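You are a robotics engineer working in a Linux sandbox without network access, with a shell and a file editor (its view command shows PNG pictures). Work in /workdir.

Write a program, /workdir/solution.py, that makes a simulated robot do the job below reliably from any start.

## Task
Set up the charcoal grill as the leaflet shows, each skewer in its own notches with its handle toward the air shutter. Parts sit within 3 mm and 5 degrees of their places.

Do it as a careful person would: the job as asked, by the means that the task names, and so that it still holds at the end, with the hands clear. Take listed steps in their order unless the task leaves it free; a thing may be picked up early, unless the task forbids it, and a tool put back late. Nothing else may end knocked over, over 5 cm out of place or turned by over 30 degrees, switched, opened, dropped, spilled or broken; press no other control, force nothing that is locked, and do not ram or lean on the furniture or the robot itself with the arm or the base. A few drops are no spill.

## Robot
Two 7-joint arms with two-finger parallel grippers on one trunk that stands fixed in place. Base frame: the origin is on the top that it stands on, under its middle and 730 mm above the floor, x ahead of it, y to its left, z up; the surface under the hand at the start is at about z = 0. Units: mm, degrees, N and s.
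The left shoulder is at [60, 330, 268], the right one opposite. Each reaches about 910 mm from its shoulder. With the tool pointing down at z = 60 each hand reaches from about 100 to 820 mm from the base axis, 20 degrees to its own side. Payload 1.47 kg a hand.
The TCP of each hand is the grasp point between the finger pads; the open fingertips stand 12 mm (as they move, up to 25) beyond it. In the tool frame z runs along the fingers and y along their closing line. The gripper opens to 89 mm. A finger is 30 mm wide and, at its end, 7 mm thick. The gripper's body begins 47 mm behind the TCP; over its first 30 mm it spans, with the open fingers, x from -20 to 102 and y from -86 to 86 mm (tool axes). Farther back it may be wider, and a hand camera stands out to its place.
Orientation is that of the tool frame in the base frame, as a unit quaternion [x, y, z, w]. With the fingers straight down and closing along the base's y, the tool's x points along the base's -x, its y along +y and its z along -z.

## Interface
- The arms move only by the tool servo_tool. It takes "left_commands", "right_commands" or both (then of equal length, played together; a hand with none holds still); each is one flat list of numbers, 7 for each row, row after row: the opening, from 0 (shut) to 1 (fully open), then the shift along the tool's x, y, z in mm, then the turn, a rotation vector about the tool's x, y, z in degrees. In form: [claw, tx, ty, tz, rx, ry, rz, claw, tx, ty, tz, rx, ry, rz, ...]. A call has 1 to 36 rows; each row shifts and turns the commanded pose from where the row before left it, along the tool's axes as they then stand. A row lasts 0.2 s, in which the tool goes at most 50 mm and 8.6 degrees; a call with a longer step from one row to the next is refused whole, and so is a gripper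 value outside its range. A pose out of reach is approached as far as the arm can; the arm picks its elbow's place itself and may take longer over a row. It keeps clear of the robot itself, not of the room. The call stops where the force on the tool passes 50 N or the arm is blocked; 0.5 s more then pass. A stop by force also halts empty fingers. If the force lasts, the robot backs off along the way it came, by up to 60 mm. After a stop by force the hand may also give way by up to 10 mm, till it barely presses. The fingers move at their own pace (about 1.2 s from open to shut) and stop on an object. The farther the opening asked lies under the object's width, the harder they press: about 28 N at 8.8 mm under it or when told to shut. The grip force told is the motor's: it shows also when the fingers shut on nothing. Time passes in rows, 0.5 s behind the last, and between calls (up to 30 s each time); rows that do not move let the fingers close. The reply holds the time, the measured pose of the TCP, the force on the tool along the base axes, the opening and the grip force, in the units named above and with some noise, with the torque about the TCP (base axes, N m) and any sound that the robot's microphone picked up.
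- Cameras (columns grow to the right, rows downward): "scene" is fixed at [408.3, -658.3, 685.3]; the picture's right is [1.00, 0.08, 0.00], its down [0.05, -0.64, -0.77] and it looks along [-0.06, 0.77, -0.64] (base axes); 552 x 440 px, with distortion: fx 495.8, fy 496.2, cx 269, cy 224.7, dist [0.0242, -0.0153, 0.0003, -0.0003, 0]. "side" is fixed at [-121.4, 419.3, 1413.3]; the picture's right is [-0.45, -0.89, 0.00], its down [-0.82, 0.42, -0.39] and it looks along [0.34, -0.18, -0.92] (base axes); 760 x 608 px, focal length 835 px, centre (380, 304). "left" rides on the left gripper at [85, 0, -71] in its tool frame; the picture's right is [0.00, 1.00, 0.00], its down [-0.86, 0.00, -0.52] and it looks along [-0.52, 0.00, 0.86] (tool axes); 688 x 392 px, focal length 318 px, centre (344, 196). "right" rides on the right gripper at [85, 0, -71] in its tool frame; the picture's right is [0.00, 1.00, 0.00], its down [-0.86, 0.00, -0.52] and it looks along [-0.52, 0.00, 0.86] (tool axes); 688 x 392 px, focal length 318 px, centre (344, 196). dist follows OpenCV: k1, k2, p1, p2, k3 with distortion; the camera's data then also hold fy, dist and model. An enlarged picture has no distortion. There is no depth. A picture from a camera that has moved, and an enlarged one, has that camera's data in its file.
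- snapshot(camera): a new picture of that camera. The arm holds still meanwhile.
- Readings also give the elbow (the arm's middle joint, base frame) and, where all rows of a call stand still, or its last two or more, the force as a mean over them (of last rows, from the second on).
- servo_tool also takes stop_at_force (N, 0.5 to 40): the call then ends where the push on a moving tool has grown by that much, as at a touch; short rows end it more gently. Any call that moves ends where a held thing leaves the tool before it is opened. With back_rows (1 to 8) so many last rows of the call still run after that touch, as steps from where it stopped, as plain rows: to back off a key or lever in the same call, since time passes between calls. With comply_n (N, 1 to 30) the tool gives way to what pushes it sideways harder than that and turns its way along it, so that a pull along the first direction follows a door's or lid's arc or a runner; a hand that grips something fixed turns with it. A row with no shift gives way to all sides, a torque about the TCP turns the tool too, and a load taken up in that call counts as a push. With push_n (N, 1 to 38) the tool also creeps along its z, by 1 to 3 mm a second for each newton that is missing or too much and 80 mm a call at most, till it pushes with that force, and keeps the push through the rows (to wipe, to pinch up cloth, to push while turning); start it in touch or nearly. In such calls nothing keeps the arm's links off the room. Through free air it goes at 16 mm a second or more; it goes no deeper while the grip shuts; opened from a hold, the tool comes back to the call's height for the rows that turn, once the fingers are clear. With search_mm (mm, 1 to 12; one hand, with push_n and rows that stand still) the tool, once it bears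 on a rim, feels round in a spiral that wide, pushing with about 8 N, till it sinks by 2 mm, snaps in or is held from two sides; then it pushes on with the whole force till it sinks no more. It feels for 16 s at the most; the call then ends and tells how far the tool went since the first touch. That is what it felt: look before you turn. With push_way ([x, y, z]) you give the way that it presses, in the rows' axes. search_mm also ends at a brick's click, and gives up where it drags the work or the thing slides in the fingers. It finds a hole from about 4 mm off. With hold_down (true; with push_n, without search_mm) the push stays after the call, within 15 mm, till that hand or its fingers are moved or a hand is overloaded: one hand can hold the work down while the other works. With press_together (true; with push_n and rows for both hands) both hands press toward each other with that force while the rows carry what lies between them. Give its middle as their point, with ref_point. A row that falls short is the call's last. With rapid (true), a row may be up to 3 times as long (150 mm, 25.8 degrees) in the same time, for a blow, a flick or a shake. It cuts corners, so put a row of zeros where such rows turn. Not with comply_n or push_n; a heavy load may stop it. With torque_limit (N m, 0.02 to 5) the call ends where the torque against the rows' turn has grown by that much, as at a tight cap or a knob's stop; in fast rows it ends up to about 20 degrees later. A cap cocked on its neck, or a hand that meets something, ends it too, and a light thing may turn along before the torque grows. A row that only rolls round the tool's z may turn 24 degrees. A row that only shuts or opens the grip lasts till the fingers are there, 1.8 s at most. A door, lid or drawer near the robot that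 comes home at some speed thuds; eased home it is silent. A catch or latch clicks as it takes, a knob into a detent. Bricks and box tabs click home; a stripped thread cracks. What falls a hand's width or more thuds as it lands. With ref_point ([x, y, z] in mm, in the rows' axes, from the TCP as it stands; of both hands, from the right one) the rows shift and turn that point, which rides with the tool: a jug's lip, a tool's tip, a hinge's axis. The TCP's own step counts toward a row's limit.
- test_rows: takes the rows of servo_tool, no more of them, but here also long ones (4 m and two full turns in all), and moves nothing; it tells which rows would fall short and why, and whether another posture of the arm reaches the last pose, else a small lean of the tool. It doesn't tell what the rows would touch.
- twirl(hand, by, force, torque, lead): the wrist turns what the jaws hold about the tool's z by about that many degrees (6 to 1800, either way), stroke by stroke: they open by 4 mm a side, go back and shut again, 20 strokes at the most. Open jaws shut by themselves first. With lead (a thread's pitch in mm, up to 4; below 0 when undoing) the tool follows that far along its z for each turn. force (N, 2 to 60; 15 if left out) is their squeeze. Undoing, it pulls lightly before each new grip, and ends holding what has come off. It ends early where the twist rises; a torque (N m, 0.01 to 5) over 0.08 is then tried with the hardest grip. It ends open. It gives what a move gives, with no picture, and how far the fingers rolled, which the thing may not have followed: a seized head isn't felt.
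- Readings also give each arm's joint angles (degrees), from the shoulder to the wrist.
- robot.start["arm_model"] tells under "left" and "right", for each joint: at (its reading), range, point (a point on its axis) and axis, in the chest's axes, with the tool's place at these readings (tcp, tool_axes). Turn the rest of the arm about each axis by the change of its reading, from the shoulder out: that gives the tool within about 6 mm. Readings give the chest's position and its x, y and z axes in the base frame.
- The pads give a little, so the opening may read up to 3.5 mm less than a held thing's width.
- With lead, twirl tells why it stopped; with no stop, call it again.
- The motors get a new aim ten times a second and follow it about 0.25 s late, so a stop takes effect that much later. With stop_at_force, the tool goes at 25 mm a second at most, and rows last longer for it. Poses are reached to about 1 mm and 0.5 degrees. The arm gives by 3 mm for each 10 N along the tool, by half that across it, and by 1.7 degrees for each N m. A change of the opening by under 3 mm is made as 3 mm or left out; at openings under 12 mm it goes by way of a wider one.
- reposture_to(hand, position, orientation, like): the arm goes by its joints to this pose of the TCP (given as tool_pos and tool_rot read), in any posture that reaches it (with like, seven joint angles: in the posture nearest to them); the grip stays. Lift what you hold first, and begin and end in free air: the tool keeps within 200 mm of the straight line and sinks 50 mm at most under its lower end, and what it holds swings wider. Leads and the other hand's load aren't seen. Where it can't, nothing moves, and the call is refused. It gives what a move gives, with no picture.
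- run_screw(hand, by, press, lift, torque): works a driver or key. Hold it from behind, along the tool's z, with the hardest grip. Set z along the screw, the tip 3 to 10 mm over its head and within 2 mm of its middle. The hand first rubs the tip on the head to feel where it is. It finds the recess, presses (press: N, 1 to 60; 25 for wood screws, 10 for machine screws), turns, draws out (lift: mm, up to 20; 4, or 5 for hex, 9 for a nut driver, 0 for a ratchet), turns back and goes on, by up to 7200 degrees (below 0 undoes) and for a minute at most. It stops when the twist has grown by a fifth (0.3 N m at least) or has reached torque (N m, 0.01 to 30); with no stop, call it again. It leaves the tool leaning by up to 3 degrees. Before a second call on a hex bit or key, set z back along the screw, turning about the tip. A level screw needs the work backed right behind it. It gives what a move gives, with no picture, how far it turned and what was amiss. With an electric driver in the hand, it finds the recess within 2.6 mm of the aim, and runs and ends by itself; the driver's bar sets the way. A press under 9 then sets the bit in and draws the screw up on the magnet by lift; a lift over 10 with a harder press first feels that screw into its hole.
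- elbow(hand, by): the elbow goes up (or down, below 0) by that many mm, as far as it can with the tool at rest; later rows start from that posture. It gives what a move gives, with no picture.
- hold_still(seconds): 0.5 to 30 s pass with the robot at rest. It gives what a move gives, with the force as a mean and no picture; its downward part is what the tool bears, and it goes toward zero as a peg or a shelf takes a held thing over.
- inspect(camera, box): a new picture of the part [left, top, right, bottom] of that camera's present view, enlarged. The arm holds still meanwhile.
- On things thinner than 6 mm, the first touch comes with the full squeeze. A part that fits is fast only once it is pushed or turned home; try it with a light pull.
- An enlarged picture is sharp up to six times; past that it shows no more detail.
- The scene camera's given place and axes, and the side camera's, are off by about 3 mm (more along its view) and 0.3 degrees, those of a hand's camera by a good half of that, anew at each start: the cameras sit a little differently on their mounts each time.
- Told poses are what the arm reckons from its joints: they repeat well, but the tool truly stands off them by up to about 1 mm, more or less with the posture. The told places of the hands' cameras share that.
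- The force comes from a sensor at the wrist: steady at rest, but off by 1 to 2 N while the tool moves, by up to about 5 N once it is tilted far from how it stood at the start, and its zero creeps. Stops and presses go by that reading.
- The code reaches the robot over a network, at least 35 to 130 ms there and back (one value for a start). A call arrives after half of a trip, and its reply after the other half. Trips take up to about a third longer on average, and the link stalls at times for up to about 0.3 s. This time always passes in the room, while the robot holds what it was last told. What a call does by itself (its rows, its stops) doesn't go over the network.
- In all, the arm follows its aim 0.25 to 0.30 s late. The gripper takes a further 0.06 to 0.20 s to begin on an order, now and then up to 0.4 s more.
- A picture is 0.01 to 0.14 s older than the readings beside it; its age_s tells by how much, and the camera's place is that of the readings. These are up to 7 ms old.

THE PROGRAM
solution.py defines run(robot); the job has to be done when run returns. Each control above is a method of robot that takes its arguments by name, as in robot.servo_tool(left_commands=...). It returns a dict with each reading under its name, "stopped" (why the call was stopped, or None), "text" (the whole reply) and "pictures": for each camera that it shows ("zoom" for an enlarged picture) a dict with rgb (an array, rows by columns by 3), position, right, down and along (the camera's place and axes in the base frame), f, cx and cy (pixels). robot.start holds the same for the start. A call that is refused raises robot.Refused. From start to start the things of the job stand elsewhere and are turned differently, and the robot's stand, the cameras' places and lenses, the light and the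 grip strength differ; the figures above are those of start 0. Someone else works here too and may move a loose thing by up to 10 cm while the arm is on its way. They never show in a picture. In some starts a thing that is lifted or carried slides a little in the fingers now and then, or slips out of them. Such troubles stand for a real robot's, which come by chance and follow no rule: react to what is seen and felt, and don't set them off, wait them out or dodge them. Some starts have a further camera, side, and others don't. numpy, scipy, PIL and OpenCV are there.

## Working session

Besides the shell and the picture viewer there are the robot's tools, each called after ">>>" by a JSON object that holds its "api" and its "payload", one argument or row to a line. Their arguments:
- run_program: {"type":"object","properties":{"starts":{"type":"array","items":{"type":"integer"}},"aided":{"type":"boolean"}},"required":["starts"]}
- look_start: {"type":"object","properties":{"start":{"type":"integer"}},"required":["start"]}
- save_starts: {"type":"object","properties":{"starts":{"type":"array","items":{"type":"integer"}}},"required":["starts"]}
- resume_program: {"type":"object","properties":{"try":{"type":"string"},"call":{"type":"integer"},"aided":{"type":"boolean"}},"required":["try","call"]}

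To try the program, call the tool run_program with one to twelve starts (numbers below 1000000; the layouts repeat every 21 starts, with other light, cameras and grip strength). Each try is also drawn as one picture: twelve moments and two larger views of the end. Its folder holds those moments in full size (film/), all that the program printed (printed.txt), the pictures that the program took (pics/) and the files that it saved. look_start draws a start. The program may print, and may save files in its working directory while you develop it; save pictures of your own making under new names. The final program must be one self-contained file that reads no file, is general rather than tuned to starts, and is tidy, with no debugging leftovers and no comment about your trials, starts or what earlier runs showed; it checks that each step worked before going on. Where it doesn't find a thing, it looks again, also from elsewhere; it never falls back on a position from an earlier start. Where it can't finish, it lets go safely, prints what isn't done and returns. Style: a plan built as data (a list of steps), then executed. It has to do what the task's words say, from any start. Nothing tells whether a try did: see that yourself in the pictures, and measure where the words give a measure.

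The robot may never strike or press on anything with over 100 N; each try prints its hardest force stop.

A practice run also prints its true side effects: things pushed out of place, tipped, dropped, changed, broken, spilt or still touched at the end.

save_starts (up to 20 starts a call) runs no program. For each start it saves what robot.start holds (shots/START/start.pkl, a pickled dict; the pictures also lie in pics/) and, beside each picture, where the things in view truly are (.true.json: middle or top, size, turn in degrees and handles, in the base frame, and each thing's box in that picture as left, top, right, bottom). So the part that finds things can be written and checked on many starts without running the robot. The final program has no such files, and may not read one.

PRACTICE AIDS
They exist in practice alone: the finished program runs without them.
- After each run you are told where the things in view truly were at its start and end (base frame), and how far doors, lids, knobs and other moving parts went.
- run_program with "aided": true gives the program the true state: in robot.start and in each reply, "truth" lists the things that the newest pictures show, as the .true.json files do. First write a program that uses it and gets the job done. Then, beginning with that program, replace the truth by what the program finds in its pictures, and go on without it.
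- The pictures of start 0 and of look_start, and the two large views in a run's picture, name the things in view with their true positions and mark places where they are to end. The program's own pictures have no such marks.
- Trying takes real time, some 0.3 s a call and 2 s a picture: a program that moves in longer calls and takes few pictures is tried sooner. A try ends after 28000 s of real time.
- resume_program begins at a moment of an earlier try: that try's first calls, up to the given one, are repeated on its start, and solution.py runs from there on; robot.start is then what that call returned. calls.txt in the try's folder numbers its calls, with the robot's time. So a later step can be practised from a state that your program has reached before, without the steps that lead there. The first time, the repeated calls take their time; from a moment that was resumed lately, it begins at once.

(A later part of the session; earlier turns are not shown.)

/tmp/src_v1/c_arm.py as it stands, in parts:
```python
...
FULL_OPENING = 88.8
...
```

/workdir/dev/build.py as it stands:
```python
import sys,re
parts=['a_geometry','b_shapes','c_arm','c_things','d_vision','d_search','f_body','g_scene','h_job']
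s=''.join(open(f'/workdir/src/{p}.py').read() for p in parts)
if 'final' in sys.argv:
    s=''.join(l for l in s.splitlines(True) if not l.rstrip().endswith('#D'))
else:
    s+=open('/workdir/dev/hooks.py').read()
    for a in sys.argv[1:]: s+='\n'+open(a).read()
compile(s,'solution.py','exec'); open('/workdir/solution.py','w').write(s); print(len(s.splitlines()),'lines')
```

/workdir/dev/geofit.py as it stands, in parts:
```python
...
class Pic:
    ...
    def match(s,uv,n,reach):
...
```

View /workdir/v/a.png

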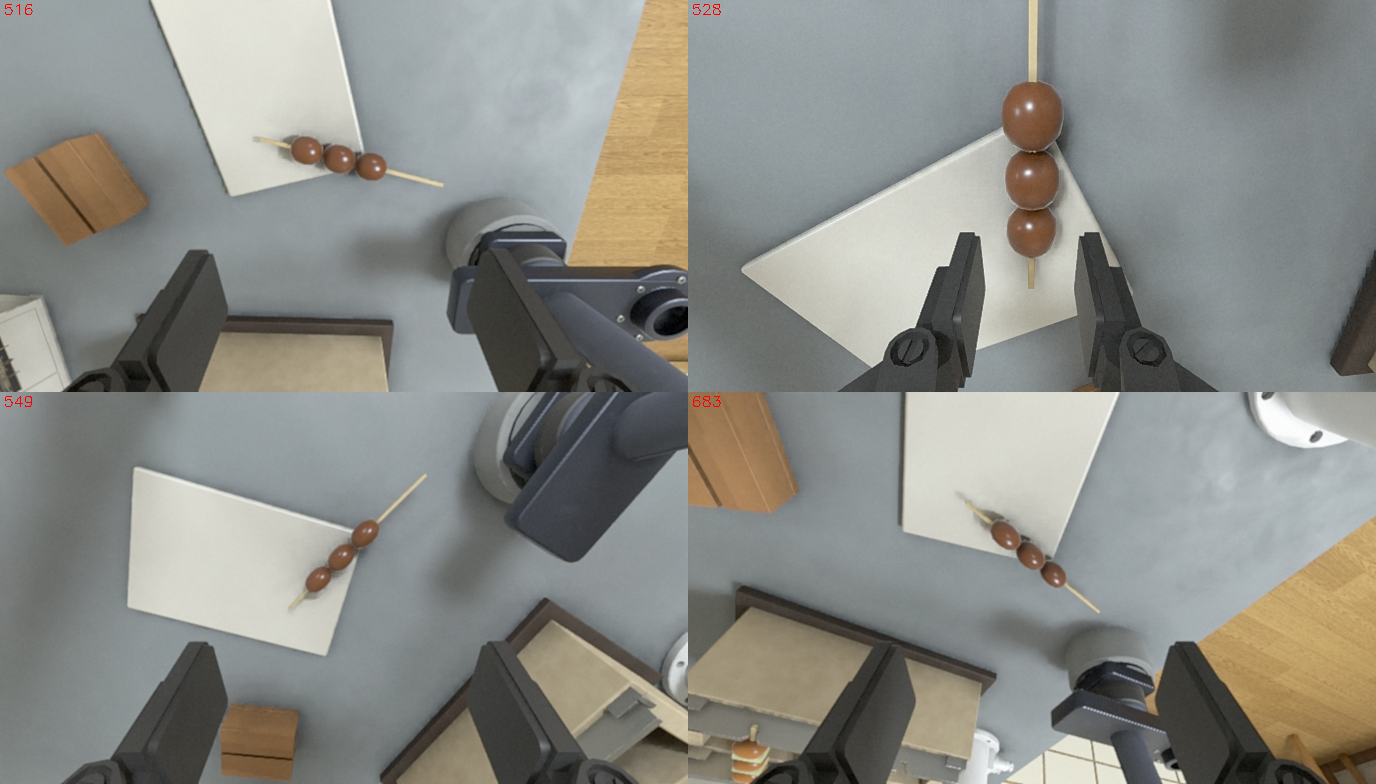

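```bash
cd /workdir; g(){ awk -v a=$2 -v b=$3 '$1>=a&&$1<=b' runs/$1/replies.txt | python3 -c "
import sys,re
for l in sys.stdin:
    h='left' if \"'left\" in l.split('}')[0] else 'right'
    print(l.split('}')[0][:90], re.findall(r'clock: [\d.]+',l), re.findall(r'(?:left|right)_grip_\w+: [\d.]+',l), [x for x in l.split('}',1)[1].split(' | ') if not re.match(r'\s*(left_|right_|clock|chest|right joints|left joints)',x)])
"; }; g 016_start12 533 536; g 016_start12 694 697; g 016_start12 786 789;  g 016_start0 531 548; ls runs/014_start3 runs/015_start3; cat runs/014_start3/log.txt runs/015_start3/log.txt | cut -c1-200; sed -n '/^def go/,$p' runs/015_start3/solution.py
```

```text
533 servo_tool {'right_commands': (11, [0.41, -0.04, -0.11, 3.67, -0.03, 0.01, 0.03]), 'st ['clock: 905.2'] ['left_grip_width: 88.8', 'left_grip_force: 0.1', 'right_grip_width: 36.0', 'right_grip_force: 0.1'] []
534 servo_tool {'right_commands': (1, [0.23, 0.0, 0.0, 0.0, 0.0, 0.0, 0.0]) ['clock: 906.4'] ['left_grip_width: 88.8', 'left_grip_force: 0.1', 'right_grip_width: 19.2', 'right_grip_force: 12.8'] []
535 hold_still {'seconds': 0.8 ['clock: 907.8'] ['left_grip_width: 88.8', 'left_grip_force: 0.2', 'right_grip_width: 20.4', 'right_grip_force: 0.0'] []
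536 servo_tool {'right_commands': (1, [0.36, 0.0, 0.0, 0.0, 0.0, 0.0, 0.0]) ['clock: 909.0'] ['left_grip_width: 88.8', 'left_grip_force: 0.1', 'right_grip_width: 32.4', 'right_grip_force: 0.1'] []
694 servo_tool {'left_commands': (10, [0.41, 0.36, -0.04, 3.94, -0.02, -0.02, 0.01]), 'sto ['clock: 1203.7'] ['left_grip_width: 36.4', 'left_grip_force: 0.0', 'right_grip_width: 88.8', 'right_grip_force: 0.1'] []
695 servo_tool {'left_commands': (1, [0.23, 0.0, 0.0, 0.0, 0.0, 0.0, 0.0]) ['clock: 1204.9'] ['left_grip_width: 19.6', 'left_grip_force: 0.0', 'right_grip_width: 88.8', 'right_grip_force: 0.0'] []
696 hold_still {'seconds': 0.8 ['clock: 1206.3'] ['left_grip_width: 19.6', 'left_grip_force: 0.1', 'right_grip_width: 88.8', 'right_grip_force: 0.0'] []
697 servo_tool {'left_commands': (1, [0.36, 0.0, 0.0, 0.0, 0.0, 0.0, 0.0]) ['clock: 1207.3'] ['left_grip_width: 31.6', 'left_grip_force: 0.1', 'right_grip_width: 88.8', 'right_grip_force: 0.0'] []
786 servo_tool {'right_commands': (10, [0.41, -0.96, -0.1, 3.87, 0.03, 0.01, -0.01]), 'sto ['clock: 1368.5'] ['left_grip_width: 88.8', 'left_grip_force: 0.0', 'right_grip_width: 35.6', 'right_grip_force: 0.1'] []
787 servo_tool {'right_commands': (1, [0.23, 0.0, 0.0, 0.0, 0.0, 0.0, 0.0]) ['clock: 1369.5'] ['left_grip_width: 88.8', 'left_grip_force: 0.1', 'right_grip_width: 19.6', 'right_grip_force: 0.3'] []
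788 hold_still {'seconds': 0.8 ['clock: 1370.9'] ['left_grip_width: 88.8', 'left_grip_force: 0.1', 'right_grip_width: 19.6', 'right_grip_force: 0.1'] []
789 servo_tool {'right_commands': (1, [0.36, 0.0, 0.0, 0.0, 0.0, 0.0, 0.0]) ['clock: 1372.1'] ['left_grip_width: 88.8', 'left_grip_force: 0.0', 'right_grip_width: 31.6', 'right_grip_force: 0.0'] []
531 servo_tool {'right_commands': (11, [0.41, -0.07, -0.06, 3.65, 0.01, 0.01, 0.01]), 'sto ['clock: 930.0'] ['left_grip_width: 88.8', 'left_grip_force: 0.2', 'right_grip_width: 35.5', 'right_grip_force: 0.2'] []
532 servo_tool {'right_commands': (1, [0.23, 0.0, 0.0, 0.0, 0.0, 0.0, 0.0]) ['clock: 931.1'] ['left_grip_width: 88.8', 'left_grip_force: 0.0', 'right_grip_width: 21.5', 'right_grip_force: 4.0'] []
533 hold_still {'seconds': 0.8 ['clock: 932.5'] ['left_grip_width: 88.8', 'left_grip_force: 0.0', 'right_grip_width: 21.5', 'right_grip_force: 4.1'] []
534 servo_tool {'right_commands': (6, [0.23, 0.21, -0.04, -7.5, 0.0, -0.0, 0.0]) ['clock: 934.3'] ['left_grip_width: 88.8', 'left_grip_force: 0.1', 'right_grip_width: 21.5', 'right_grip_force: 3.9'] []
535 hold_still {'seconds': 0.7 ['clock: 935.8'] ['left_grip_width: 88.8', 'left_grip_force: 0.0', 'right_grip_width: 21.5', 'right_grip_force: 3.9'] []
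537 servo_tool {'right_commands': (11, [0.23, 0.27, -0.06, -9.84, 0.0, -0.0, 0.0]) ['clock: 938.7'] ['left_grip_width: 88.8', 'left_grip_force: 0.1', 'right_grip_width: 21.5', 'right_grip_force: 4.3'] []
538 reposture_to {'hand': 'left' ['clock: 940.8'] ['left_grip_width: 88.8', 'left_grip_force: 0.0', 'right_grip_width: 21.5', 'right_grip_force: 3.9'] []
539 reposture_to {'hand': 'right' ['clock: 943.1'] ['left_grip_width: 88.8', 'left_grip_force: 0.0', 'right_grip_width: 21.5', 'right_grip_force: 3.7'] []
540 hold_still {'seconds': 0.7 ['clock: 944.4'] ['left_grip_width: 88.8', 'left_grip_force: 0.2', 'right_grip_width: 21.5', 'right_grip_force: 3.7'] []
542 servo_tool {'right_commands': (15, [0.23, -0.03, 0.04, 4.94, -0.01, 0.03, 0.01]), 'sto ['clock: 948.2'] ['left_grip_width: 88.8', 'left_grip_force: 0.1', 'right_grip_width: 21.5', 'right_grip_force: 3.9'] []
543 hold_still {'seconds': 0.7 ['clock: 949.5'] ['left_grip_width: 88.8', 'left_grip_force: 0.1', 'right_grip_width: 21.5', 'right_grip_force: 3.6'] []
545 servo_tool {'right_commands': (2, [0.23, -0.21, -0.2, 2.77, 0.04, 0.23, 0.03]), 'stop_ ['clock: 950.8'] ['left_grip_width: 88.8', 'left_grip_force: 0.0', 'right_grip_width: 21.5', 'right_grip_force: 4.4'] []
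546 servo_tool {'right_commands': (11, [0.23, -0.01, 0.01, 1.18, 0.0, -0.0, 0.01]), 'stop_ ['clock: 953.6'] ['left_grip_width: 88.8', 'left_grip_force: 0.1', 'right_grip_width: 21.5', 'right_grip_force: 4.1'] ["stopped in row 11 (right hand): the force on the tool changed by as much as was asked; the commanded pose now lies on the row's line, as far along as the tool got\n"]
547 servo_tool {'right_commands': (1, [0.38, 0.0, 0.0, 0.0, 0.0, 0.0, 0.0]) ['clock: 954.8'] ['left_grip_width: 88.8', 'left_grip_force: 0.0', 'right_grip_width: 33.3', 'right_grip_force: 0.0'] []
548 servo_tool {'right_commands': (5, [0.38, 0.2, 0.02, -9.0, -0.0, 0.0, 0.0]) ['clock: 956.4'] ['left_grip_width: 88.8', 'left_grip_force: 0.1', 'right_grip_width: 33.3', 'right_grip_force: 0.1'] []
runs/014_start3:
calls.txt
film
film.png
kept.pkl
landed.pkl
log.txt
pics
printed.txt
replies.txt
solution.py

runs/015_start3:
calls.txt
film
film.png
kept.pkl
landed.pkl
log.txt
pics
printed.txt
replies.txt
solution.py
[482 784s] 26 (26.1, 0.0) 26.1 0.1 [0.6, -0.7, -0.4]
[486 791s] 25 (25.2, 0.1) 25.2 0.1 [0.1, -0.3, -0.1]
[490 799s] 24.5 (24.3, 0.5) 24.9 1.0 [0.6, -0.5, -0.6]
[494 806s] 24 (24.9, 0.7) 24.9 0.2 [0.1, -0.5, -0.8]
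[499 813s]   fit [-0.55  0.93 -0.12 -0.12 -0.    0.02] 0.3
[501 818s] 23.5 (27.3, 0.6) 24.0 0.5 [0.6, -0.2, -0.6]
[505 826s] 23 (23.7, 0.9) 23.1 1.3 [0.2, -0.5, -0.6]
[510 833s]   fit [ 0.33  1.38 -0.17  0.02 -0.   -0.03] 0.28
[512 836s] 22.5 (22.8, 0.8) 22.8 1.0 [0.5, -0.5, -0.6]
[516 844s] 22 (22.5, 0.9) 22.5 1.4 [0.6, -0.5, -0.6]
[521 851s]   fit [-0.65  0.85 -0.11 -0.03 -0.   -0.38] 0.27
[523 854s] STOPPED servo_tool stopped in row 2 (right hand): the held thing left the tool; the commanded pose is now the measured one
[523 854s] Traceback (most recent call last):
  File "solution.py", line 1500, in run
    try: _run(robot)
         ~~~~^^^^^^^
  File "solution.py", line 1520, in _run
    go(job,next(h for h in b.hands if h.name==E['hand']))
    ~~^^^^^^^^^^^^^^^^^^^^^^^^^^^^^^^^^^^^^^^^^^^^^^^^^^^
  File "solution.py", line 1530, in go
    b.move(hand,raised(T,20),8); r=b.robot.hold_still(seconds=1)
    ~~~~~~^^^^^^^^^^^^^^^^^^^^^
  File "solution.py", line 1008, in move
    raise Trouble(f'the {hand.name} arm was stopped: {stopped}')
<run_path>.Trouble: the right arm was stopped: stopped in row 2 (right hand): the held thing left the tool; the commanded pose is now the measured one

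[523 854s] cpu 0.75
[487 800s] 22 22.8/1.4/-0.5 22.8/1.9/-0.5 22.8/1.6/-0.5 22.8/1.6/-0.4 22.8/1.5/-0.6 | False 22.8/1.5/-0.6 22.8/1.2/-0.7 22.8/1.4/-0.8 [-0.15  0.22 -0.02 -0.04  0.    0.11] 0.35
[494 818s] 21 21.9/2.8/-0.3 22.5/2.4/-0.2 22.5/2.9/0.2 22.5/3.1/0.1 22.5/2.8/0.1 | False 22.5/2.3/-0.9 22.5/2.5/-0.8 21.9/2.6/-0.9 [-0.7  -0.14  0.02  0.04  0.    0.11] 0.34
[501 836s] 21 22.5/2.0/0.4 22.5/2.0/0.4 22.5/2.8/0.4 22.5/2.3/0.7 22.5/2.0/0.3 | False 22.5/1.9/-1.0 22.5/2.0/-1.0 22.5/2.4/-1.0 [-0.78 -0.15  0.01 -0.05  0.    0.04] 0.35
[508 855s] 20 21.3/4.6/0.1 21.3/3.9/0.1 21.3/3.7/-0.2 21.3/4.1/-0.1 21.3/4.0/-0.1 | False 21.3/3.8/-0.6 21.3/3.6/-0.7 21.3/3.8/-0.7 [-0.35  0.01 -0.   -0.05  0.   -0.01] 0.36
[515 874s] 20 21.3/4.0/-0.2 21.3/4.0/0.1 21.3/3.8/-0.1 21.3/4.3/-0.1 21.3/3.8/0.0 | False 21.3/3.7/-0.5 21.3/4.2/-0.7 21.3/3.9/-0.5 [-0.86  0.43 -0.06  0.05  0.    0.02] 0.35
[522 893s] 19 20.7/4.5/0.2 20.7/5.1/0.1 20.7/4.5/0.0 20.7/4.8/0.2 20.7/5.0/0.0 | False 20.7/4.7/-0.8 20.7/5.3/-0.7 20.7/4.8/-0.8 [ 0.57  0.66 -0.07 -0.14 -0.   -0.  ] 0.3
[529 911s] 18 20.1/6.9/0.9 20.1/6.1/0.1 20.1/6.4/0.0 20.1/5.8/-0.1 20.1/6.5/0.3 | False 20.1/6.5/-0.3 20.1/6.6/-0.3 20.1/6.5/-0.3 [-0.74 -0.21  0.02  0.04  0.    0.06] 0.35
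[536 930s] 17 19.5/6.7/0.4 19.5/7.8/0.4 19.5/6.7/0.4 19.5/7.1/0.7 19.5/7.1/0.3 | False 19.5/6.8/-0.2 19.5/6.7/-0.2 19.5/7.0/-0.2 [-0.32 -0.29  0.02 -0.01 -0.   -0.46] 0.28
[543 949s] 16 18.3/7.7/-0.3 18.3/7.5/-0.2 18.3/7.9/-0.2 18.3/7.2/-0.1 18.3/7.7/-0.2 | False 18.9/7.7/-0.6 18.9/8.0/-0.6 18.9/7.3/-0.6 [-0.87 -0.17 -0.    0.05  0.   -0.06] 0.3
[550 968s] 15 18.3/8.3/0.2 18.3/8.9/0.1 18.3/8.1/-0.1 18.3/8.2/0.0 18.3/8.0/0.2 | False 18.3/8.2/-0.4 18.3/8.7/-0.3 18.3/9.1/-0.2 [-0.31 -0.07 -0.02 -0.03 -0.   -0.43] 0.23
[550 968s] cpu 0.95
def go(job,hand):
    b=job.body; th=next(t for t in job.things if t.kind is MEATBALL)
    th.pose=job.eyes.check(th,[job.eyes.picture(hand)],1.5)[0]
    g=grasps((0,-15,-7),[X],25)[0]; T=th.pose@g.tool
    b.set_fingers(hand,37); b.move(hand,raised(T,45))
    def rd(r): return f"{r['right_grip_width']}/{r['right_grip_force']}/{r['right_ft_force'][2]}"
    for asked in (22,21,21,20,20,19,18,17,16,15):
        b.move(hand,T,8)
        hand.asked=asked
        out=[rd(b.robot.servo_tool(right_commands=[asked/FULL_OPENING,0,0,0,0,0,0]))]
        out+=[rd(b.robot.hold_still(seconds=.5)) for _ in range(4)]
        s=b.follow(hand,[raised(T,15)],5); out+=['|',bool(s)]+[rd(b.robot.hold_still(seconds=1)) for _ in range(3)]
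        b.follow(hand,[raised(T,0.5)],4); b.set_fingers(hand,37)
        b.move(hand,raised(T,30),8); p=job.eyes.picture(hand); F,s,_=job.eyes.check(th,[p],1.5)
        note(asked,*out,offset(th.pose,F),s); th.pose=F; T=pose([*F[:2,3],13],z=heading(F[:,0]))@g.tool
```

```bash
cd /workdir; sed -n 530,540p runs/016_start12/calls.txt | cut -c1-200; cat > /tmp/t.py <<'E'
def go(job,hand):
    b=job.body
    def rd(r): return f"{r['right_grip_width']}/{r['right_grip_force']}"
    for asked in (24,23,23,22,22,21,21,20,20,20):
        out=[rd(b.robot.servo_tool(right_commands=[asked/FULL_OPENING,0,0,0,0,0,0]))]
        out+=[rd(b.robot.hold_still(seconds=.5)) for _ in range(3)]
        out+=[rd(b.robot.servo_tool(right_commands=[36/FULL_OPENING,0,0,0,0,0,0]))]
        print(asked,*out)
E
python3 dev/res.py 016_start12 533 /tmp/t.py
```

```text
530 900.8 s servo_tool
531 901.6 s servo_tool
532 902.4 s servo_tool
533 905.2 s servo_tool
534 906.4 s servo_tool
535 907.8 s hold_still
536 909.0 s servo_tool
537 912.6 s servo_tool
538 914.2 s servo_tool
539 916.9 s reposture_to
540 919.5 s reposture_to
1554 lines
call 528
```

>>> {"api": "resume_program", "payload": {
  "try": "016_start12",
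  "call": 533
}}

```text
start 12: the program ran to its end; ended at 963 s after 51 calls; force stops 0; side effects: none; picture: runs/017_start12/film.png
truly, at the start (base frame, mm): clay table grill middle [253.0, 187.0, 62.0], turned 178.0 degrees; iron fire grate middle [238.0, 508.0, 16.0], turned 79.0 degrees; air shutter middle [398.0, 24.0, 4.0], turned 85.0 degrees; notched rail middle [453.0, 380.0, 12.0], turned -96.0 degrees; charcoal stick middle [418.0, -277.0, 13.0], turned -116.0 degrees; notched rail middle [399.0, 450.0, 20.0], turned -90.0 degrees; charcoal stick middle [644.0, -204.0, 13.0], turned 147.0 degrees; chicken skewer middle [216.0, -174.0, 21.0], turned -76.0 degrees; pepper skewer middle [229.0, -258.0, 21.0], turned 72.0 degrees; meatball skewer middle [150.0, -92.0, 21.0], turned -105.0 degrees; shutter stand middle [406.0, -65.0, 20.0], turned -67.0 degrees; skewer plate middle [230.0, -171.0, 5.0], turned -76.0 degrees; leaflet middle [620.0, 276.0, 133.0], turned -94.0 degrees
truly, at the end (base frame, mm): clay table grill middle [253.0, 187.0, 62.0], turned 178.0 degrees; iron fire grate middle [255.0, 184.0, 82.0], turned -2.0 degrees; air shutter middle [256.0, 265.0, 60.0], turned 178.0 degrees; notched rail middle [251.0, 124.0, 124.0], turned 178.0 degrees; charcoal stick middle [315.0, 181.0, 84.0], turned 178.0 degrees; notched rail middle [255.0, 242.0, 124.0], turned 178.0 degrees; charcoal stick middle [192.0, 186.0, 84.0], turned 178.0 degrees; chicken skewer middle [319.0, 194.0, 129.0], turned 178.0 degrees; pepper skewer middle [253.0, 196.0, 129.0], turned 178.0 degrees; meatball skewer middle [151.0, -92.0, 22.0], turned -105.0 degrees; skewer plate middle [230.0, -171.0, 5.0], turned -76.0 degrees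; shutter stand middle [406.0, -65.0, 20.0], turned -67.0 degrees
24 24.4/1.0 24.4/0.5 24.4/1.0 24.4/1.2 36.4/0.1
23 24.8/1.0 23.1/0.4 23.1/0.1 23.1/0.4 36.0/0.0
23 23.1/0.0 23.1/0.1 23.1/0.1 23.1/0.1 36.0/0.0
22 22.8/1.2 22.4/1.2 22.4/1.5 22.4/1.0 36.4/0.1
22 22.8/1.2 22.8/0.8 22.8/0.7 22.8/0.8 35.6/0.0
21 21.2/1.7 21.2/0.5 21.2/0.9 21.2/0.9 36.4/0.0
21 20.8/1.9 20.8/1.9 20.8/2.3 20.8/2.1 36.4/0.1
20 20.4/2.5 20.4/2.5 20.4/2.9 20.4/2.7 36.4/0.0
20 20.0/2.7 20.0/2.9 20.0/2.6 20.0/2.8 36.0/0.0
20 20.8/1.6 20.8/2.1 20.8/1.8 20.8/2.0 35.6/0.0
```

```bash
cd /workdir; cat > /tmp/t.py <<'E'
def go(job,hand):
    b=job.body
    def rd(r): return f"{r.get('clock',0)-t0:.2f}:{r.get('right_grip_width')}/{r.get('right_grip_force')}"
    t0=0
    print(b.robot.test_rows(right_commands=[.5,0,0,0,0,0,0])['text'][:300])
    for k,asked in enumerate((22,20,20)):
        t0=b.robot.servo_tool(right_commands=[80/FULL_OPENING,0,0,0,0,0,0])['clock']
        out=[rd(b.robot.servo_tool(right_commands=[asked/FULL_OPENING,.05,0,0,0,0,0]))]
        out+=[rd(b.robot.inspect(camera='scene',box=[0,0,100,80])) for _ in range(16)]
        print(asked,*out)
E
python3 dev/res.py 016_start12 533 /tmp/t.py
```

```text
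1556 lines
call 528
```

>>> {"api": "resume_program", "payload": {
  "try": "016_start12",
  "call": 533
}}

```text
start 12: the program ran to its end; ended at 920 s after 56 calls; force stops 0; side effects: grill meatball is still touched; picture: runs/018_start12/film.png
truly, at the start (base frame, mm): clay table grill middle [253.0, 187.0, 62.0], turned 178.0 degrees; iron fire grate middle [238.0, 508.0, 16.0], turned 79.0 degrees; air shutter middle [398.0, 24.0, 4.0], turned 85.0 degrees; notched rail middle [453.0, 380.0, 12.0], turned -96.0 degrees; charcoal stick middle [418.0, -277.0, 13.0], turned -116.0 degrees; notched rail middle [399.0, 450.0, 20.0], turned -90.0 degrees; charcoal stick middle [644.0, -204.0, 13.0], turned 147.0 degrees; chicken skewer middle [216.0, -174.0, 21.0], turned -76.0 degrees; pepper skewer middle [229.0, -258.0, 21.0], turned 72.0 degrees; meatball skewer middle [150.0, -92.0, 21.0], turned -105.0 degrees; shutter stand middle [406.0, -65.0, 20.0], turned -67.0 degrees; skewer plate middle [230.0, -171.0, 5.0], turned -76.0 degrees; leaflet middle [620.0, 276.0, 133.0], turned -94.0 degrees
truly, at the end (base frame, mm): clay table grill middle [253.0, 187.0, 62.0], turned 178.0 degrees; iron fire grate middle [255.0, 184.0, 82.0], turned -2.0 degrees; notched rail middle [251.0, 124.0, 124.0], turned 178.0 degrees; charcoal stick middle [315.0, 181.0, 84.0], turned 178.0 degrees; notched rail middle [255.0, 242.0, 124.0], turned 178.0 degrees; charcoal stick middle [192.0, 186.0, 84.0], turned 178.0 degrees; chicken skewer middle [319.0, 194.0, 129.0], turned 178.0 degrees; pepper skewer middle [253.0, 196.0, 129.0], turned 178.0 degrees; meatball skewer middle [150.0, -92.0, 22.0], turned -105.0 degrees; skewer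 plate middle [230.0, -171.0, 5.0], turned -76.0 degrees; shutter stand middle [406.0, -65.0, 20.0], turned -67.0 degrees
every row is in reach
22 1.50:22.8/1.6 -908.00:None/None -908.00:None/None -908.00:None/None -908.00:None/None -908.00:None/None -908.00:None/None -908.00:None/None -908.00:None/None -908.00:None/None -908.00:None/None -908.00:None/None -908.00:None/None -908.00:None/None -908.00:None/None -908.00:None/None -908.00:None/None
20 1.80:21.2/3.7 -912.30:None/None -912.30:None/None -912.30:None/None -912.30:None/None -912.30:None/None -912.30:None/None -912.30:None/None -912.30:None/None -912.30:None/None -912.30:None/None -912.30:None/None -912.30:None/None -912.30:None/None -912.30:None/None -912.30:None/None -912.30:None/None
20 1.80:21.2/3.6 -917.30:None/None -917.30:None/None -917.30:None/None -917.30:None/None -917.30:None/None -917.30:None/None -917.30:None/None -917.30:None/None -917.30:None/None -917.30:None/None -917.30:None/None -917.30:None/None -917.30:None/None -917.30:None/None -917.30:None/None -917.30:None/None
```

```bash
cd /workdir; cat > /tmp/t.py <<'E'
def go(job,hand):
    b=job.body
    def rd(r): return f"{r.get('right_grip_width')}/{r.get('right_grip_force')}"
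    def st(o,h='right'): return b.robot.servo_tool(**{h+'_commands':[o/FULL_OPENING,0,0,0,0,0,0]})
    out=[]
    for k in range(60):
        t0=st(36,'left')['clock']; r=st(21,'left'); out.append(f"{r['clock']-t0:.1f}:{r['left_grip_width']}/{r['left_grip_force']}")
    print(*out)
    out=[]
    for k in range(60):
        t0=st(36)['clock']; r=st(22); out.append(f"{r['clock']-t0:.1f}:{rd(r)},{rd(b.robot.hold_still(seconds=.5))}")
    print(*out)
    st(36)
E
python3 dev/res.py 016_start12 533 /tmp/t.py
```

```text
1559 lines
call 528
```

>>> {"api": "resume_program", "payload": {
  "try": "016_start12",
  "call": 533
}}

```text
start 12: the program ran to its end; ended at 1262 s after 302 calls; force stops 0; side effects: grill meatball broken; picture: runs/019_start12/film.png
truly, at the start (base frame, mm): clay table grill middle [253.0, 187.0, 62.0], turned 178.0 degrees; iron fire grate middle [238.0, 508.0, 16.0], turned 79.0 degrees; air shutter middle [398.0, 24.0, 4.0], turned 85.0 degrees; notched rail middle [453.0, 380.0, 12.0], turned -96.0 degrees; charcoal stick middle [418.0, -277.0, 13.0], turned -116.0 degrees; notched rail middle [399.0, 450.0, 20.0], turned -90.0 degrees; charcoal stick middle [644.0, -204.0, 13.0], turned 147.0 degrees; chicken skewer middle [216.0, -174.0, 21.0], turned -76.0 degrees; pepper skewer middle [229.0, -258.0, 21.0], turned 72.0 degrees; meatball skewer middle [150.0, -92.0, 21.0], turned -105.0 degrees; shutter stand middle [406.0, -65.0, 20.0], turned -67.0 degrees; skewer plate middle [230.0, -171.0, 5.0], turned -76.0 degrees; leaflet middle [620.0, 276.0, 133.0], turned -94.0 degrees
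truly, at the end (base frame, mm): clay table grill middle [253.0, 187.0, 62.0], turned 178.0 degrees; iron fire grate middle [255.0, 184.0, 82.0], turned -2.0 degrees; notched rail middle [251.0, 124.0, 124.0], turned 178.0 degrees; charcoal stick middle [315.0, 181.0, 84.0], turned 178.0 degrees; notched rail middle [255.0, 242.0, 124.0], turned 178.0 degrees; charcoal stick middle [192.0, 186.0, 84.0], turned 178.0 degrees; chicken skewer middle [319.0, 194.0, 129.0], turned 178.0 degrees; pepper skewer middle [253.0, 196.0, 129.0], turned 178.0 degrees; meatball skewer middle [152.0, -92.0, 22.0], turned -105.0 degrees; skewer plate middle [230.0, -171.0, 5.0], turned -76.0 degrees; shutter stand middle [406.0, -65.0, 20.0], turned -67.0 degrees
1.2:20.4/0.0 1.2:20.4/0.1 1.2:20.4/0.0 1.2:20.4/0.0 1.2:20.4/0.1 1.2:20.4/0.1 1.2:20.4/0.0 1.0:20.4/0.0 1.2:20.4/0.1 1.2:20.4/0.0 1.6:20.4/0.1 1.2:20.4/0.0 1.2:20.4/0.1 1.2:20.4/0.1 1.2:20.4/0.1 1.2:20.4/0.1 1.2:20.4/0.1 1.2:20.4/0.0 1.2:20.4/0.0 1.2:20.4/0.0 1.2:20.4/0.1 1.2:20.4/0.0 1.2:20.4/0.1 1.2:20.4/0.0 1.2:20.4/0.0 1.0:20.4/0.0 1.2:20.4/0.1 1.2:20.4/0.1 1.2:20.4/0.1 1.2:20.4/0.0 1.2:20.4/0.1 1.2:20.4/0.1 1.2:20.4/0.1 1.2:20.4/0.1 1.2:20.4/0.1 1.2:21.6/0.1 1.2:21.6/0.0 1.2:21.6/0.0 1.2:21.6/0.0 1.2:21.6/0.0 1.2:21.6/0.0 1.2:21.6/0.0 1.2:21.6/0.1 1.2:21.6/0.1 1.2:21.6/0.1 1.3:21.6/0.1 1.3:21.6/0.0 1.6:21.6/0.0 1.2:21.6/0.2 1.2:21.6/0.0 1.2:21.6/0.1 1.2:21.6/0.0 1.2:21.6/0.1 1.2:21.6/0.1 1.2:21.6/0.0 1.2:21.6/0.1 1.2:21.6/0.1 1.2:21.6/0.0 1.2:21.6/0.0 1.2:21.6/0.1
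1.2:21.6/3.0,21.6/3.3 1.2:22.4/1.8,22.4/2.1 1.4:21.6/2.5,21.6/2.6 1.3:22.4/1.6,22.4/1.4 1.4:21.6/2.5,21.6/3.0 1.2:21.6/3.1,22.0/2.2 1.2:22.4/2.3,22.4/1.3 1.2:21.6/2.6,22.0/2.4 1.2:22.4/1.8,22.4/1.7 1.2:22.0/2.2,22.0/2.3 1.2:22.8/2.0,22.8/1.8 1.2:22.4/1.3,22.4/1.8 1.4:22.0/2.0,22.0/2.5 1.2:21.6/2.6,21.6/2.9 1.0:22.0/2.5,22.0/2.0 1.2:22.8/1.9,22.8/1.5 1.2:22.4/1.7,22.4/1.9 1.2:21.6/2.3,21.6/2.9 1.2:22.4/1.6,22.4/1.9 1.4:21.6/2.8,21.6/2.8 1.2:22.4/1.8,22.4/1.7 1.9:22.0/0.2,22.0/0.0 1.2:22.0/0.0,22.0/0.1 1.2:22.0/0.1,22.0/0.1 1.2:22.0/0.0,22.0/0.0 1.2:22.0/0.1,22.0/0.1 1.0:22.0/0.0,22.0/0.0 1.0:22.0/0.1,22.0/0.1 1.0:22.0/0.1,22.0/0.0 1.2:22.0/0.1,22.0/0.1 1.2:22.0/0.0,22.0/0.1 1.2:22.0/0.1,22.0/0.1 1.2:22.0/0.1,22.0/0.0 1.2:22.0/0.1,22.0/0.0 1.2:22.0/0.0,22.0/0.1 1.2:22.0/0.0,22.0/0.1 1.2:22.0/0.0,22.0/0.0 1.2:22.0/0.0,22.0/0.0 1.2:22.0/0.1,22.0/0.1 1.3:22.0/0.0,22.0/0.1 1.2:22.0/0.1,22.0/0.0 1.2:22.0/0.1,22.0/0.1 1.2:22.0/0.1,22.0/0.1 1.2:22.0/0.1,22.0/0.2 1.4:22.0/0.2,22.0/0.1 1.2:22.0/0.1,22.0/0.1 1.2:22.0/0.0,22.0/0.0 1.3:22.0/0.0,22.0/0.0 1.2:22.0/0.1,22.0/0.0 1.2:22.0/0.0,22.0/0.0 1.2:22.0/0.0,22.0/0.0 1.2:22.0/0.0,22.0/0.0 1.2:22.0/0.0,22.0/0.1 1.2:22.0/0.0,22.0/0.0 1.2:22.0/0.0,22.0/0.0 1.2:22.0/0.1,22.0/0.1 1.2:22.0/0.1,22.0/0.1 1.2:22.0/0.1,22.0/0.1 1.2:22.0/0.1,22.0/0.0 1.2:22.0/0.0,22.0/0.1
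```

```bash
cd /workdir; cat > /tmp/t.py <<'E'
def go(job,hand):
    b=job.body
    def rd(r): return f"{r.get('right_grip_width')}/{r.get('right_grip_force')}"
    def st(o,h='right'): return b.robot.servo_tool(**{h+'_commands':[o/FULL_OPENING,0,0,0,0,0,0]})
    out=[]
    for k in range(110):
        t0=st(36)['clock']; r=st(24.2); s=st(21); out.append(f"{r['clock']-t0:.1f}:{rd(r)},{s['clock']-r['clock']:.1f}:{rd(s)}")
        if s['right_grip_force']<.5: break
    print(*out)
    st(36)
E
python3 dev/res.py 016_start12 533 /tmp/t.py
```

```text
1556 lines
call 528
```

>>> {"api": "resume_program", "payload": {
  "try": "016_start12",
  "call": 533
}}

```text
start 12: the program ran to its end; ended at 911 s after 5 calls; force stops 0; side effects: grill meatball broken; picture: runs/020_start12/film.png
truly, at the start (base frame, mm): clay table grill middle [253.0, 187.0, 62.0], turned 178.0 degrees; iron fire grate middle [238.0, 508.0, 16.0], turned 79.0 degrees; air shutter middle [398.0, 24.0, 4.0], turned 85.0 degrees; notched rail middle [453.0, 380.0, 12.0], turned -96.0 degrees; charcoal stick middle [418.0, -277.0, 13.0], turned -116.0 degrees; notched rail middle [399.0, 450.0, 20.0], turned -90.0 degrees; charcoal stick middle [644.0, -204.0, 13.0], turned 147.0 degrees; chicken skewer middle [216.0, -174.0, 21.0], turned -76.0 degrees; pepper skewer middle [229.0, -258.0, 21.0], turned 72.0 degrees; meatball skewer middle [150.0, -92.0, 21.0], turned -105.0 degrees; shutter stand middle [406.0, -65.0, 20.0], turned -67.0 degrees; skewer plate middle [230.0, -171.0, 5.0], turned -76.0 degrees; leaflet middle [620.0, 276.0, 133.0], turned -94.0 degrees
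truly, at the end (base frame, mm): clay table grill middle [253.0, 187.0, 62.0], turned 178.0 degrees; iron fire grate middle [255.0, 184.0, 82.0], turned -2.0 degrees; notched rail middle [251.0, 124.0, 124.0], turned 178.0 degrees; charcoal stick middle [315.0, 181.0, 84.0], turned 178.0 degrees; notched rail middle [255.0, 242.0, 124.0], turned 178.0 degrees; charcoal stick middle [192.0, 186.0, 84.0], turned 178.0 degrees; chicken skewer middle [319.0, 194.0, 129.0], turned 178.0 degrees; pepper skewer middle [253.0, 196.0, 129.0], turned 178.0 degrees; meatball skewer middle [151.0, -92.0, 22.0], turned -105.0 degrees; skewer plate middle [230.0, -171.0, 5.0], turned -76.0 degrees; shutter stand middle [406.0, -65.0, 20.0], turned -67.0 degrees
1.2:24.4/0.8,1.7:21.2/0.0
```

```bash
cd /workdir; cat > /tmp/t.py <<'E'
def go(job,hand):
    b=job.body
    def rd(r): return f"{r.get('right_grip_width')}/{r.get('right_grip_force')}"
    def st(o,h='right',n=1): return b.robot.servo_tool(**{h+'_commands':[o/FULL_OPENING,0,0,0,0,0,0]*n})
    out=[]; asked=18.5
    for k in range(90):
        t0=st(36)['clock']; r=st(asked); s=b.robot.hold_still(seconds=1); out.append(f"{r['clock']-t0:.1f}:{rd(r)},{rd(s)}")
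        if s['right_grip_force']<2.5:
            asked-=3; out.append(f'<<{asked}>>')
            if asked<12: break
    print(*out)
    st(36)
E
python3 dev/res.py 016_start12 533 /tmp/t.py
```

```text
1558 lines
call 528
```

>>> {"api": "resume_program", "payload": {
  "try": "016_start12",
  "call": 533
}}

```text
start 12: the program ran to its end; ended at 962 s after 38 calls; force stops 0; side effects: grill meatball broken; picture: runs/021_start12/film.png
truly, at the start (base frame, mm): clay table grill middle [253.0, 187.0, 62.0], turned 178.0 degrees; iron fire grate middle [238.0, 508.0, 16.0], turned 79.0 degrees; air shutter middle [398.0, 24.0, 4.0], turned 85.0 degrees; notched rail middle [453.0, 380.0, 12.0], turned -96.0 degrees; charcoal stick middle [418.0, -277.0, 13.0], turned -116.0 degrees; notched rail middle [399.0, 450.0, 20.0], turned -90.0 degrees; charcoal stick middle [644.0, -204.0, 13.0], turned 147.0 degrees; chicken skewer middle [216.0, -174.0, 21.0], turned -76.0 degrees; pepper skewer middle [229.0, -258.0, 21.0], turned 72.0 degrees; meatball skewer middle [150.0, -92.0, 21.0], turned -105.0 degrees; shutter stand middle [406.0, -65.0, 20.0], turned -67.0 degrees; skewer plate middle [230.0, -171.0, 5.0], turned -76.0 degrees; leaflet middle [620.0, 276.0, 133.0], turned -94.0 degrees
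truly, at the end (base frame, mm): clay table grill middle [253.0, 187.0, 62.0], turned 178.0 degrees; iron fire grate middle [255.0, 184.0, 82.0], turned -2.0 degrees; notched rail middle [251.0, 124.0, 124.0], turned 178.0 degrees; charcoal stick middle [315.0, 181.0, 84.0], turned 178.0 degrees; notched rail middle [255.0, 242.0, 124.0], turned 178.0 degrees; charcoal stick middle [192.0, 186.0, 84.0], turned 178.0 degrees; chicken skewer middle [319.0, 194.0, 129.0], turned 178.0 degrees; pepper skewer middle [253.0, 196.0, 129.0], turned 178.0 degrees; meatball skewer middle [151.0, -92.0, 22.0], turned -105.0 degrees; skewer plate middle [230.0, -171.0, 5.0], turned -76.0 degrees; shutter stand middle [406.0, -65.0, 20.0], turned -67.0 degrees
1.9:19.6/5.0,19.6/5.1 1.4:20.0/3.7,20.0/4.6 1.4:17.6/16.5,18.9/0.9 <<15.5>> 1.4:15.6/12.0,16.4/0.6 <<12.5>> 1.8:13.7/4.9,13.7/4.2 1.8:13.7/5.0,13.7/4.6 2.1:13.7/4.8,13.7/4.4 1.9:13.7/4.7,13.7/4.9 1.9:13.7/4.4,13.7/4.8 2.0:13.7/4.9,13.7/4.4 1.2:14.0/3.9,14.0/3.5 2.0:9.6/0.0,12.7/0.1 <<9.5>>
```

```bash
cd /workdir; grep width runs/016_start12/log.txt | head -4; cat > /tmp/t.py <<'E'
def go(job,hand):
    b=job.body
    def rd(r): return f"{r.get('right_grip_width')}/{r.get('right_grip_force')}"
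    def st(o,h='right',n=1): return b.robot.servo_tool(**{h+'_commands':[o/FULL_OPENING,0,0,0,0,0,0]*n})
    def mv(os): return b.robot.servo_tool(right_commands=[v for i,o in enumerate(os) for v in (o/FULL_OPENING,.2*(-1)**i,0,0,0,0,0)])
    out=[]; asked=18.5
    for k in range(60):
        t0=st(36)['clock']; r=mv([asked]*8); s=b.robot.hold_still(seconds=1); out.append(f"{r['clock']-t0:.1f}:{rd(r)},{rd(s)}")
        if s['right_grip_force']<2.5:
            asked-=3; out.append(f'<<{asked}>>')
            if asked<12: break
    print(*out)
    st(36)
E
python3 dev/res.py 016_start12 533 /tmp/t.py
```

```text
[78 164s] width 64.0 27.0 [-0.6  0.3  0.1]
[127 256s] width 64.0 27.0 [0.6 0.4 1.9]
[178 338s] width 14.0 27.6 [0.5 0.5 0.4]
[233 423s] width 26.0 28.5 [-0.2  0.2 -0.2]
1559 lines
call 528
```

>>> {"api": "resume_program", "payload": {
  "try": "016_start12",
  "call": 533
}}

```text
start 12: the program ran to its end; ended at 934 s after 17 calls; force stops 0; side effects: grill meatball broken; picture: runs/022_start12/film.png
truly, at the start (base frame, mm): clay table grill middle [253.0, 187.0, 62.0], turned 178.0 degrees; iron fire grate middle [238.0, 508.0, 16.0], turned 79.0 degrees; air shutter middle [398.0, 24.0, 4.0], turned 85.0 degrees; notched rail middle [453.0, 380.0, 12.0], turned -96.0 degrees; charcoal stick middle [418.0, -277.0, 13.0], turned -116.0 degrees; notched rail middle [399.0, 450.0, 20.0], turned -90.0 degrees; charcoal stick middle [644.0, -204.0, 13.0], turned 147.0 degrees; chicken skewer middle [216.0, -174.0, 21.0], turned -76.0 degrees; pepper skewer middle [229.0, -258.0, 21.0], turned 72.0 degrees; meatball skewer middle [150.0, -92.0, 21.0], turned -105.0 degrees; shutter stand middle [406.0, -65.0, 20.0],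 turned -67.0 degrees; skewer plate middle [230.0, -171.0, 5.0], turned -76.0 degrees; leaflet middle [620.0, 276.0, 133.0], turned -94.0 degrees
truly, at the end (base frame, mm): clay table grill middle [253.0, 187.0, 62.0], turned 178.0 degrees; iron fire grate middle [255.0, 184.0, 82.0], turned -2.0 degrees; notched rail middle [251.0, 124.0, 124.0], turned 178.0 degrees; charcoal stick middle [315.0, 181.0, 84.0], turned 178.0 degrees; notched rail middle [255.0, 242.0, 124.0], turned 178.0 degrees; charcoal stick middle [192.0, 186.0, 84.0], turned 178.0 degrees; chicken skewer middle [319.0, 194.0, 129.0], turned 178.0 degrees; pepper skewer middle [253.0, 196.0, 129.0], turned 178.0 degrees; meatball skewer middle [150.0, -92.0, 22.0], turned -105.0 degrees; skewer plate middle [230.0, -171.0, 5.0], turned -76.0 degrees; shutter stand middle [406.0, -65.0, 20.0], turned -67.0 degrees
2.8:19.6/5.1,19.6/5.3 2.8:20.0/4.6,20.0/4.5 2.0:22.0/0.0,18.9/0.9 <<15.5>> 2.0:17.6/4.0,15.2/0.1 <<12.5>> 2.6:13.3/2.2,13.3/1.9 <<9.5>>
```

```bash
cd /workdir; cat > /tmp/t.py <<'E'
def go(job,hand):
    b=job.body
    def rd(r): return f"{r.get('right_grip_width')}/{r.get('right_grip_force')}"
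    def st(o,h='right',n=1): return b.robot.servo_tool(**{h+'_commands':[o/FULL_OPENING,0,0,0,0,0,0]*n})
    out=[]; asked=18.5
    for k in range(60):
        t0=st(36)['clock']; r=st(asked); s=b.robot.hold_still(seconds=1); out.append(f"{r['clock']-t0:.1f}:{rd(r)},{rd(s)}")
        if s['right_grip_force']<2.5:
            asked-=3; out.append(f'<<{asked}>>')
            if asked<12: break
    print(*out)
    st(36)
E
python3 dev/res.py 016_start0 531 /tmp/t.py; grep "in hand" runs/016_start12/log.txt | cut -c1-150
```

```text
1558 lines
call 529
[81 168s] in hand [0.45 0.07 0.82 0.   0.41 0.06] 0.24 [0.44 0.07 0.89 0.01 0.45 0.06] 0.24 [-0.6  0.4 -1.7]
[130 259s] in hand [ 0.05  0.01 -0.27 -0.   -0.46  0.  ] 0.21 [-0.15  0.01  0.09  0.    2.61 -0.  ] 0.13 [ 0.7  0.  -0.3]
[137 272s] in hand [ 0.17  0.03 -0.25 -0.01 -0.63  0.01] 0.28 [ 0.51  0.02 -0.54 -0.01 -0.63  0.01] 0.27 [0.5 0.  1.4]
[140 278s] in hand [ 0.26  0.04 -0.16 -0.02 -0.7   0.02] 0.27 [ 0.31  0.04 -0.2  -0.02 -0.7   0.02] 0.27 [0.5 0.1 1.4]
[181 341s] in hand [-0.01  0.03  0.38 -0.03  0.24  0.02] 0.32 [-0.08  0.04  0.5   0.    0.19  0.04] 0.33 [ 0.3  0.  -5.5]
[187 350s] in hand [-0.02  0.11  0.74 -0.01  0.04  0.12] 0.23 [-0.03  0.11  0.76 -0.01  0.03  0.12] 0.23 [ 0.3  0.  -5.3]
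[190 354s] in hand [-0.03  0.18  0.79  0.03 -0.04  0.14] 0.22 [-0.03  0.19  0.79  0.03 -0.03  0.15] 0.22 [ 0.4  0.  -5.2]
[236 426s] in hand [ 0.6   0.04  0.27 -0.    0.13  0.02] 0.28 [ 0.66  0.05  0.1  -0.    0.52  0.02] 0.28 [-0.3  0.4 -1.2]
[242 438s] in hand [ 0.55  0.07  0.32 -0.    0.08  0.03] 0.27 [ 0.46  0.06  0.58 -0.   -0.12  0.02] 0.27 [ 0.2  0.4 -0.7]
[245 443s] in hand [ 0.49  0.08  0.4  -0.    0.06  0.03] 0.19 [ 0.4   0.08  0.6  -0.   -0.04  0.03] 0.19 [ 0.1  0.6 -0.8]
[287 518s] in hand [ 0.27  0.05  0.35 -0.    0.05  0.02] 0.28 [ 0.08  0.04  0.78 -0.    0.25  0.02] 0.29 [ 0.1  0.  -1.1]
[293 527s] in hand [ 0.    0.06  0.59 -0.   -0.04  0.02] 0.29 [-0.33  0.06  1.37 -0.   -0.38  0.02] 0.31 [-0.1  0.3 -0.9]
[296 533s] in hand [ 0.03  0.07  0.83 -0.   -0.07  0.03] 0.17 [-1.39  0.07  3.22 -0.    3.54  0.02] 0.18 [-0.1  0.1 -1.1]
[344 611s] in hand [ 0.11  0.03 -0.    0.    0.03  0.04] 0.24 [ 0.29 -0.02 -0.95  0.    0.71 -0.03] 0.24 [ 0.   0.1 -2.7]
[349 619s] in hand [ 0.18 -0.   -0.06  0.   -0.2  -0.  ] 0.26 [ 0.19 -0.   -0.07  0.   -0.28 -0.  ] 0.25 [ 0.4  0.1 -2.6]
[352 624s] in hand [ 0.23  0.05 -0.13  0.   -0.14  0.06] 0.22 [ 0.32  0.05 -0.53  0.    0.12  0.05] 0.22 [ 0.2  0.  -2.5]
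[391 680s] in hand [-0.15  0.06  0.15  0.    0.32  0.05] 0.29 [-0.22  0.06  0.46  0.    0.19  0.05] 0.29 [ 0.3  0.  -2.6]
[396 687s] in hand [-0.15  0.    0.19  0.    0.03 -0.  ] 0.27 [-0.31  0.    0.86  0.   -0.02 -0.  ] 0.27 [ 0.3  0.3 -2.7]
[399 692s] in hand [-0.14  0.07  0.09  0.    0.14  0.06] 0.24 [-0.04  0.06 -0.46  0.    0.5   0.05] 0.25 [ 0.3  0.  -2.5]
[439 750s] in hand [ 0.07  0.01 -0.02  0.    0.01  0.  ] 0.07 [ 0.38  0.01 -0.08  0.    0.34  0.01] 0.06 [-0.2  0.  -0.8]
[445 760s] in hand [ 0.03 -0.03  0.   -0.    0.05 -0.02] 0.15 [ 1.01 -0.03 -0.09  0.   -0.14 -0.01] 0.14 [0.5 0.1 0.5]
[448 765s] in hand [-0.03 -0.02 -0.   -0.    0.13 -0.02] 0.16 [ 0.96 -0.03 -0.03  0.    0.09 -0.01] 0.16 [0.2 0.1 0.8]
[490 834s] in hand [ 0.63  0.06  0.33 -0.   -0.55  0.04] 0.26 [ 0.6   0.06  0.76  0.   -1.31  0.03] 0.26 [ 0.4 -0.1 -0.4]
[496 843s] in hand [ 0.7   0.02  0.48 -0.   -0.79  0.03] 0.3 [ 0.5   0.02  0.92 -0.   -1.22  0.03] 0.3 [ 0.2  0.  -0.4]
[499 848s] in hand [ 0.53 -0.01  0.55 -0.   -0.83  0.02] 0.29 [ 0.29 -0.    1.11 -0.   -1.14  0.04] 0.31 [ 0.2  0.1 -0.2]
```

>>> {"api": "resume_program", "payload": {
  "try": "016_start0",
  "call": 531
}}

```text
start 0: the program ran to its end; ended at 1178 s after 182 calls; force stops 0; side effects: none; picture: runs/023_start0/film.png
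truly, at the start (base frame, mm): clay table grill middle [278.0, 135.0, 62.0], turned -97.0 degrees; iron fire grate middle [267.0, 525.0, 16.0], turned 117.0 degrees; air shutter middle [613.0, -119.0, 4.0], turned -63.0 degrees; notched rail middle [402.0, 452.0, 20.0], turned -89.0 degrees; charcoal stick middle [559.0, 72.0, 13.0], turned -92.0 degrees; notched rail middle [450.0, 453.0, 20.0], turned -89.0 degrees; charcoal stick middle [467.0, -201.0, 13.0], turned -40.0 degrees; chicken skewer middle [147.0, -68.0, 16.0], turned -98.0 degrees; pepper skewer middle [224.0, -196.0, 21.0], turned 22.0 degrees; meatball skewer middle [458.0, 62.0, 13.0], turned -35.0 degrees; shutter stand middle [445.0, -85.0, 20.0], turned -90.0 degrees; skewer plate middle [249.0, -155.0, 5.0], turned -99.0 degrees
truly, at the end (base frame, mm): clay table grill middle [278.0, 135.0, 62.0], turned -97.0 degrees; iron fire grate middle [283.0, 133.0, 82.0], turned 83.0 degrees; air shutter middle [200.0, 145.0, 60.0], turned -97.0 degrees; notched rail middle [339.0, 128.0, 124.0], turned -97.0 degrees; charcoal stick middle [289.0, 194.0, 84.0], turned 83.0 degrees; notched rail middle [224.0, 141.0, 124.0], turned -97.0 degrees; charcoal stick middle [274.0, 73.0, 84.0], turned 83.0 degrees; chicken skewer middle [277.0, 200.0, 129.0], turned -97.0 degrees; pepper skewer middle [267.0, 136.0, 129.0], turned -97.0 degrees; meatball skewer middle [458.0, 64.0, 13.0], turned -36.0 degrees; shutter stand middle [445.0, -85.0, 20.0], turned -90.0 degrees; skewer plate middle [249.0, -155.0, 5.0], turned -99.0 degrees; rail holder middle [426.0, 453.0, 9.0], turned -89.0 degrees; leaflet middle [623.0, 449.0, 133.0], turned -81.0 degrees
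1.2:20.7/5.2,20.7/5.4 1.2:20.7/5.2,20.7/4.9 1.2:20.7/4.5,20.7/5.4 1.2:20.7/5.8,20.7/5.0 1.4:20.7/5.4,20.7/5.6 1.4:20.7/5.2,20.7/5.6 1.2:20.7/5.7,20.7/5.5 1.2:20.7/5.0,20.7/5.4 1.4:20.7/6.3,20.7/5.7 1.2:20.7/5.5,20.7/5.3 1.2:20.7/5.1,20.7/5.4 1.2:20.7/5.5,20.7/5.1 1.2:20.7/6.0,20.7/5.7 1.2:20.7/5.7,20.7/5.4 1.4:20.7/5.8,20.7/6.0 1.2:20.7/5.4,20.7/5.4 1.2:20.7/5.4,20.7/5.6 1.2:20.7/4.9,20.7/5.9 1.4:20.7/5.3,20.7/6.0 1.2:20.7/5.6,20.7/5.1 1.4:20.7/5.2,20.7/5.1 1.2:20.7/5.1,20.7/5.5 1.2:20.7/5.7,20.7/5.8 1.2:20.7/5.8,20.7/5.7 1.2:20.7/6.2,20.7/5.2 1.1:20.7/5.3,20.7/5.8 1.2:20.7/5.9,20.7/5.3 1.2:20.7/5.4,20.7/5.8 1.2:20.7/5.0,20.7/6.1 1.2:20.7/5.7,20.7/5.3 1.2:20.7/5.4,20.7/5.7 1.4:20.7/5.2,20.7/6.0 1.2:20.7/5.2,20.7/5.3 1.2:20.7/5.2,20.7/5.7 1.2:20.7/6.1,20.7/5.5 1.2:20.7/5.9,20.7/6.2 1.2:20.7/5.0,20.7/5.6 1.2:20.7/5.4,20.7/5.7 1.2:20.7/5.5,20.7/5.6 1.2:20.7/5.6,20.7/5.7 1.2:20.7/5.3,20.7/5.2 1.5:20.7/5.3,20.7/4.7 1.4:20.7/5.9,20.7/5.2 1.2:20.7/5.8,20.7/5.3 1.4:20.7/5.6,20.7/5.5 1.2:20.7/5.9,20.7/5.4 1.2:20.7/5.7,20.7/6.1 1.2:20.7/5.8,20.7/5.6 1.2:20.7/5.3,20.7/5.7 1.2:20.7/5.2,20.7/5.3 1.3:20.7/5.5,20.7/5.5 1.2:20.7/5.5,20.7/5.5 1.4:20.7/5.1,20.7/5.6 1.2:20.7/5.5,20.7/5.8 1.2:20.7/5.3,20.7/5.7 1.2:20.7/5.7,20.7/5.8 1.4:20.7/5.4,20.7/5.6 1.2:20.7/5.4,20.7/5.7 1.2:20.7/5.2,20.7/5.7 1.2:20.7/5.7,20.7/5.8
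```

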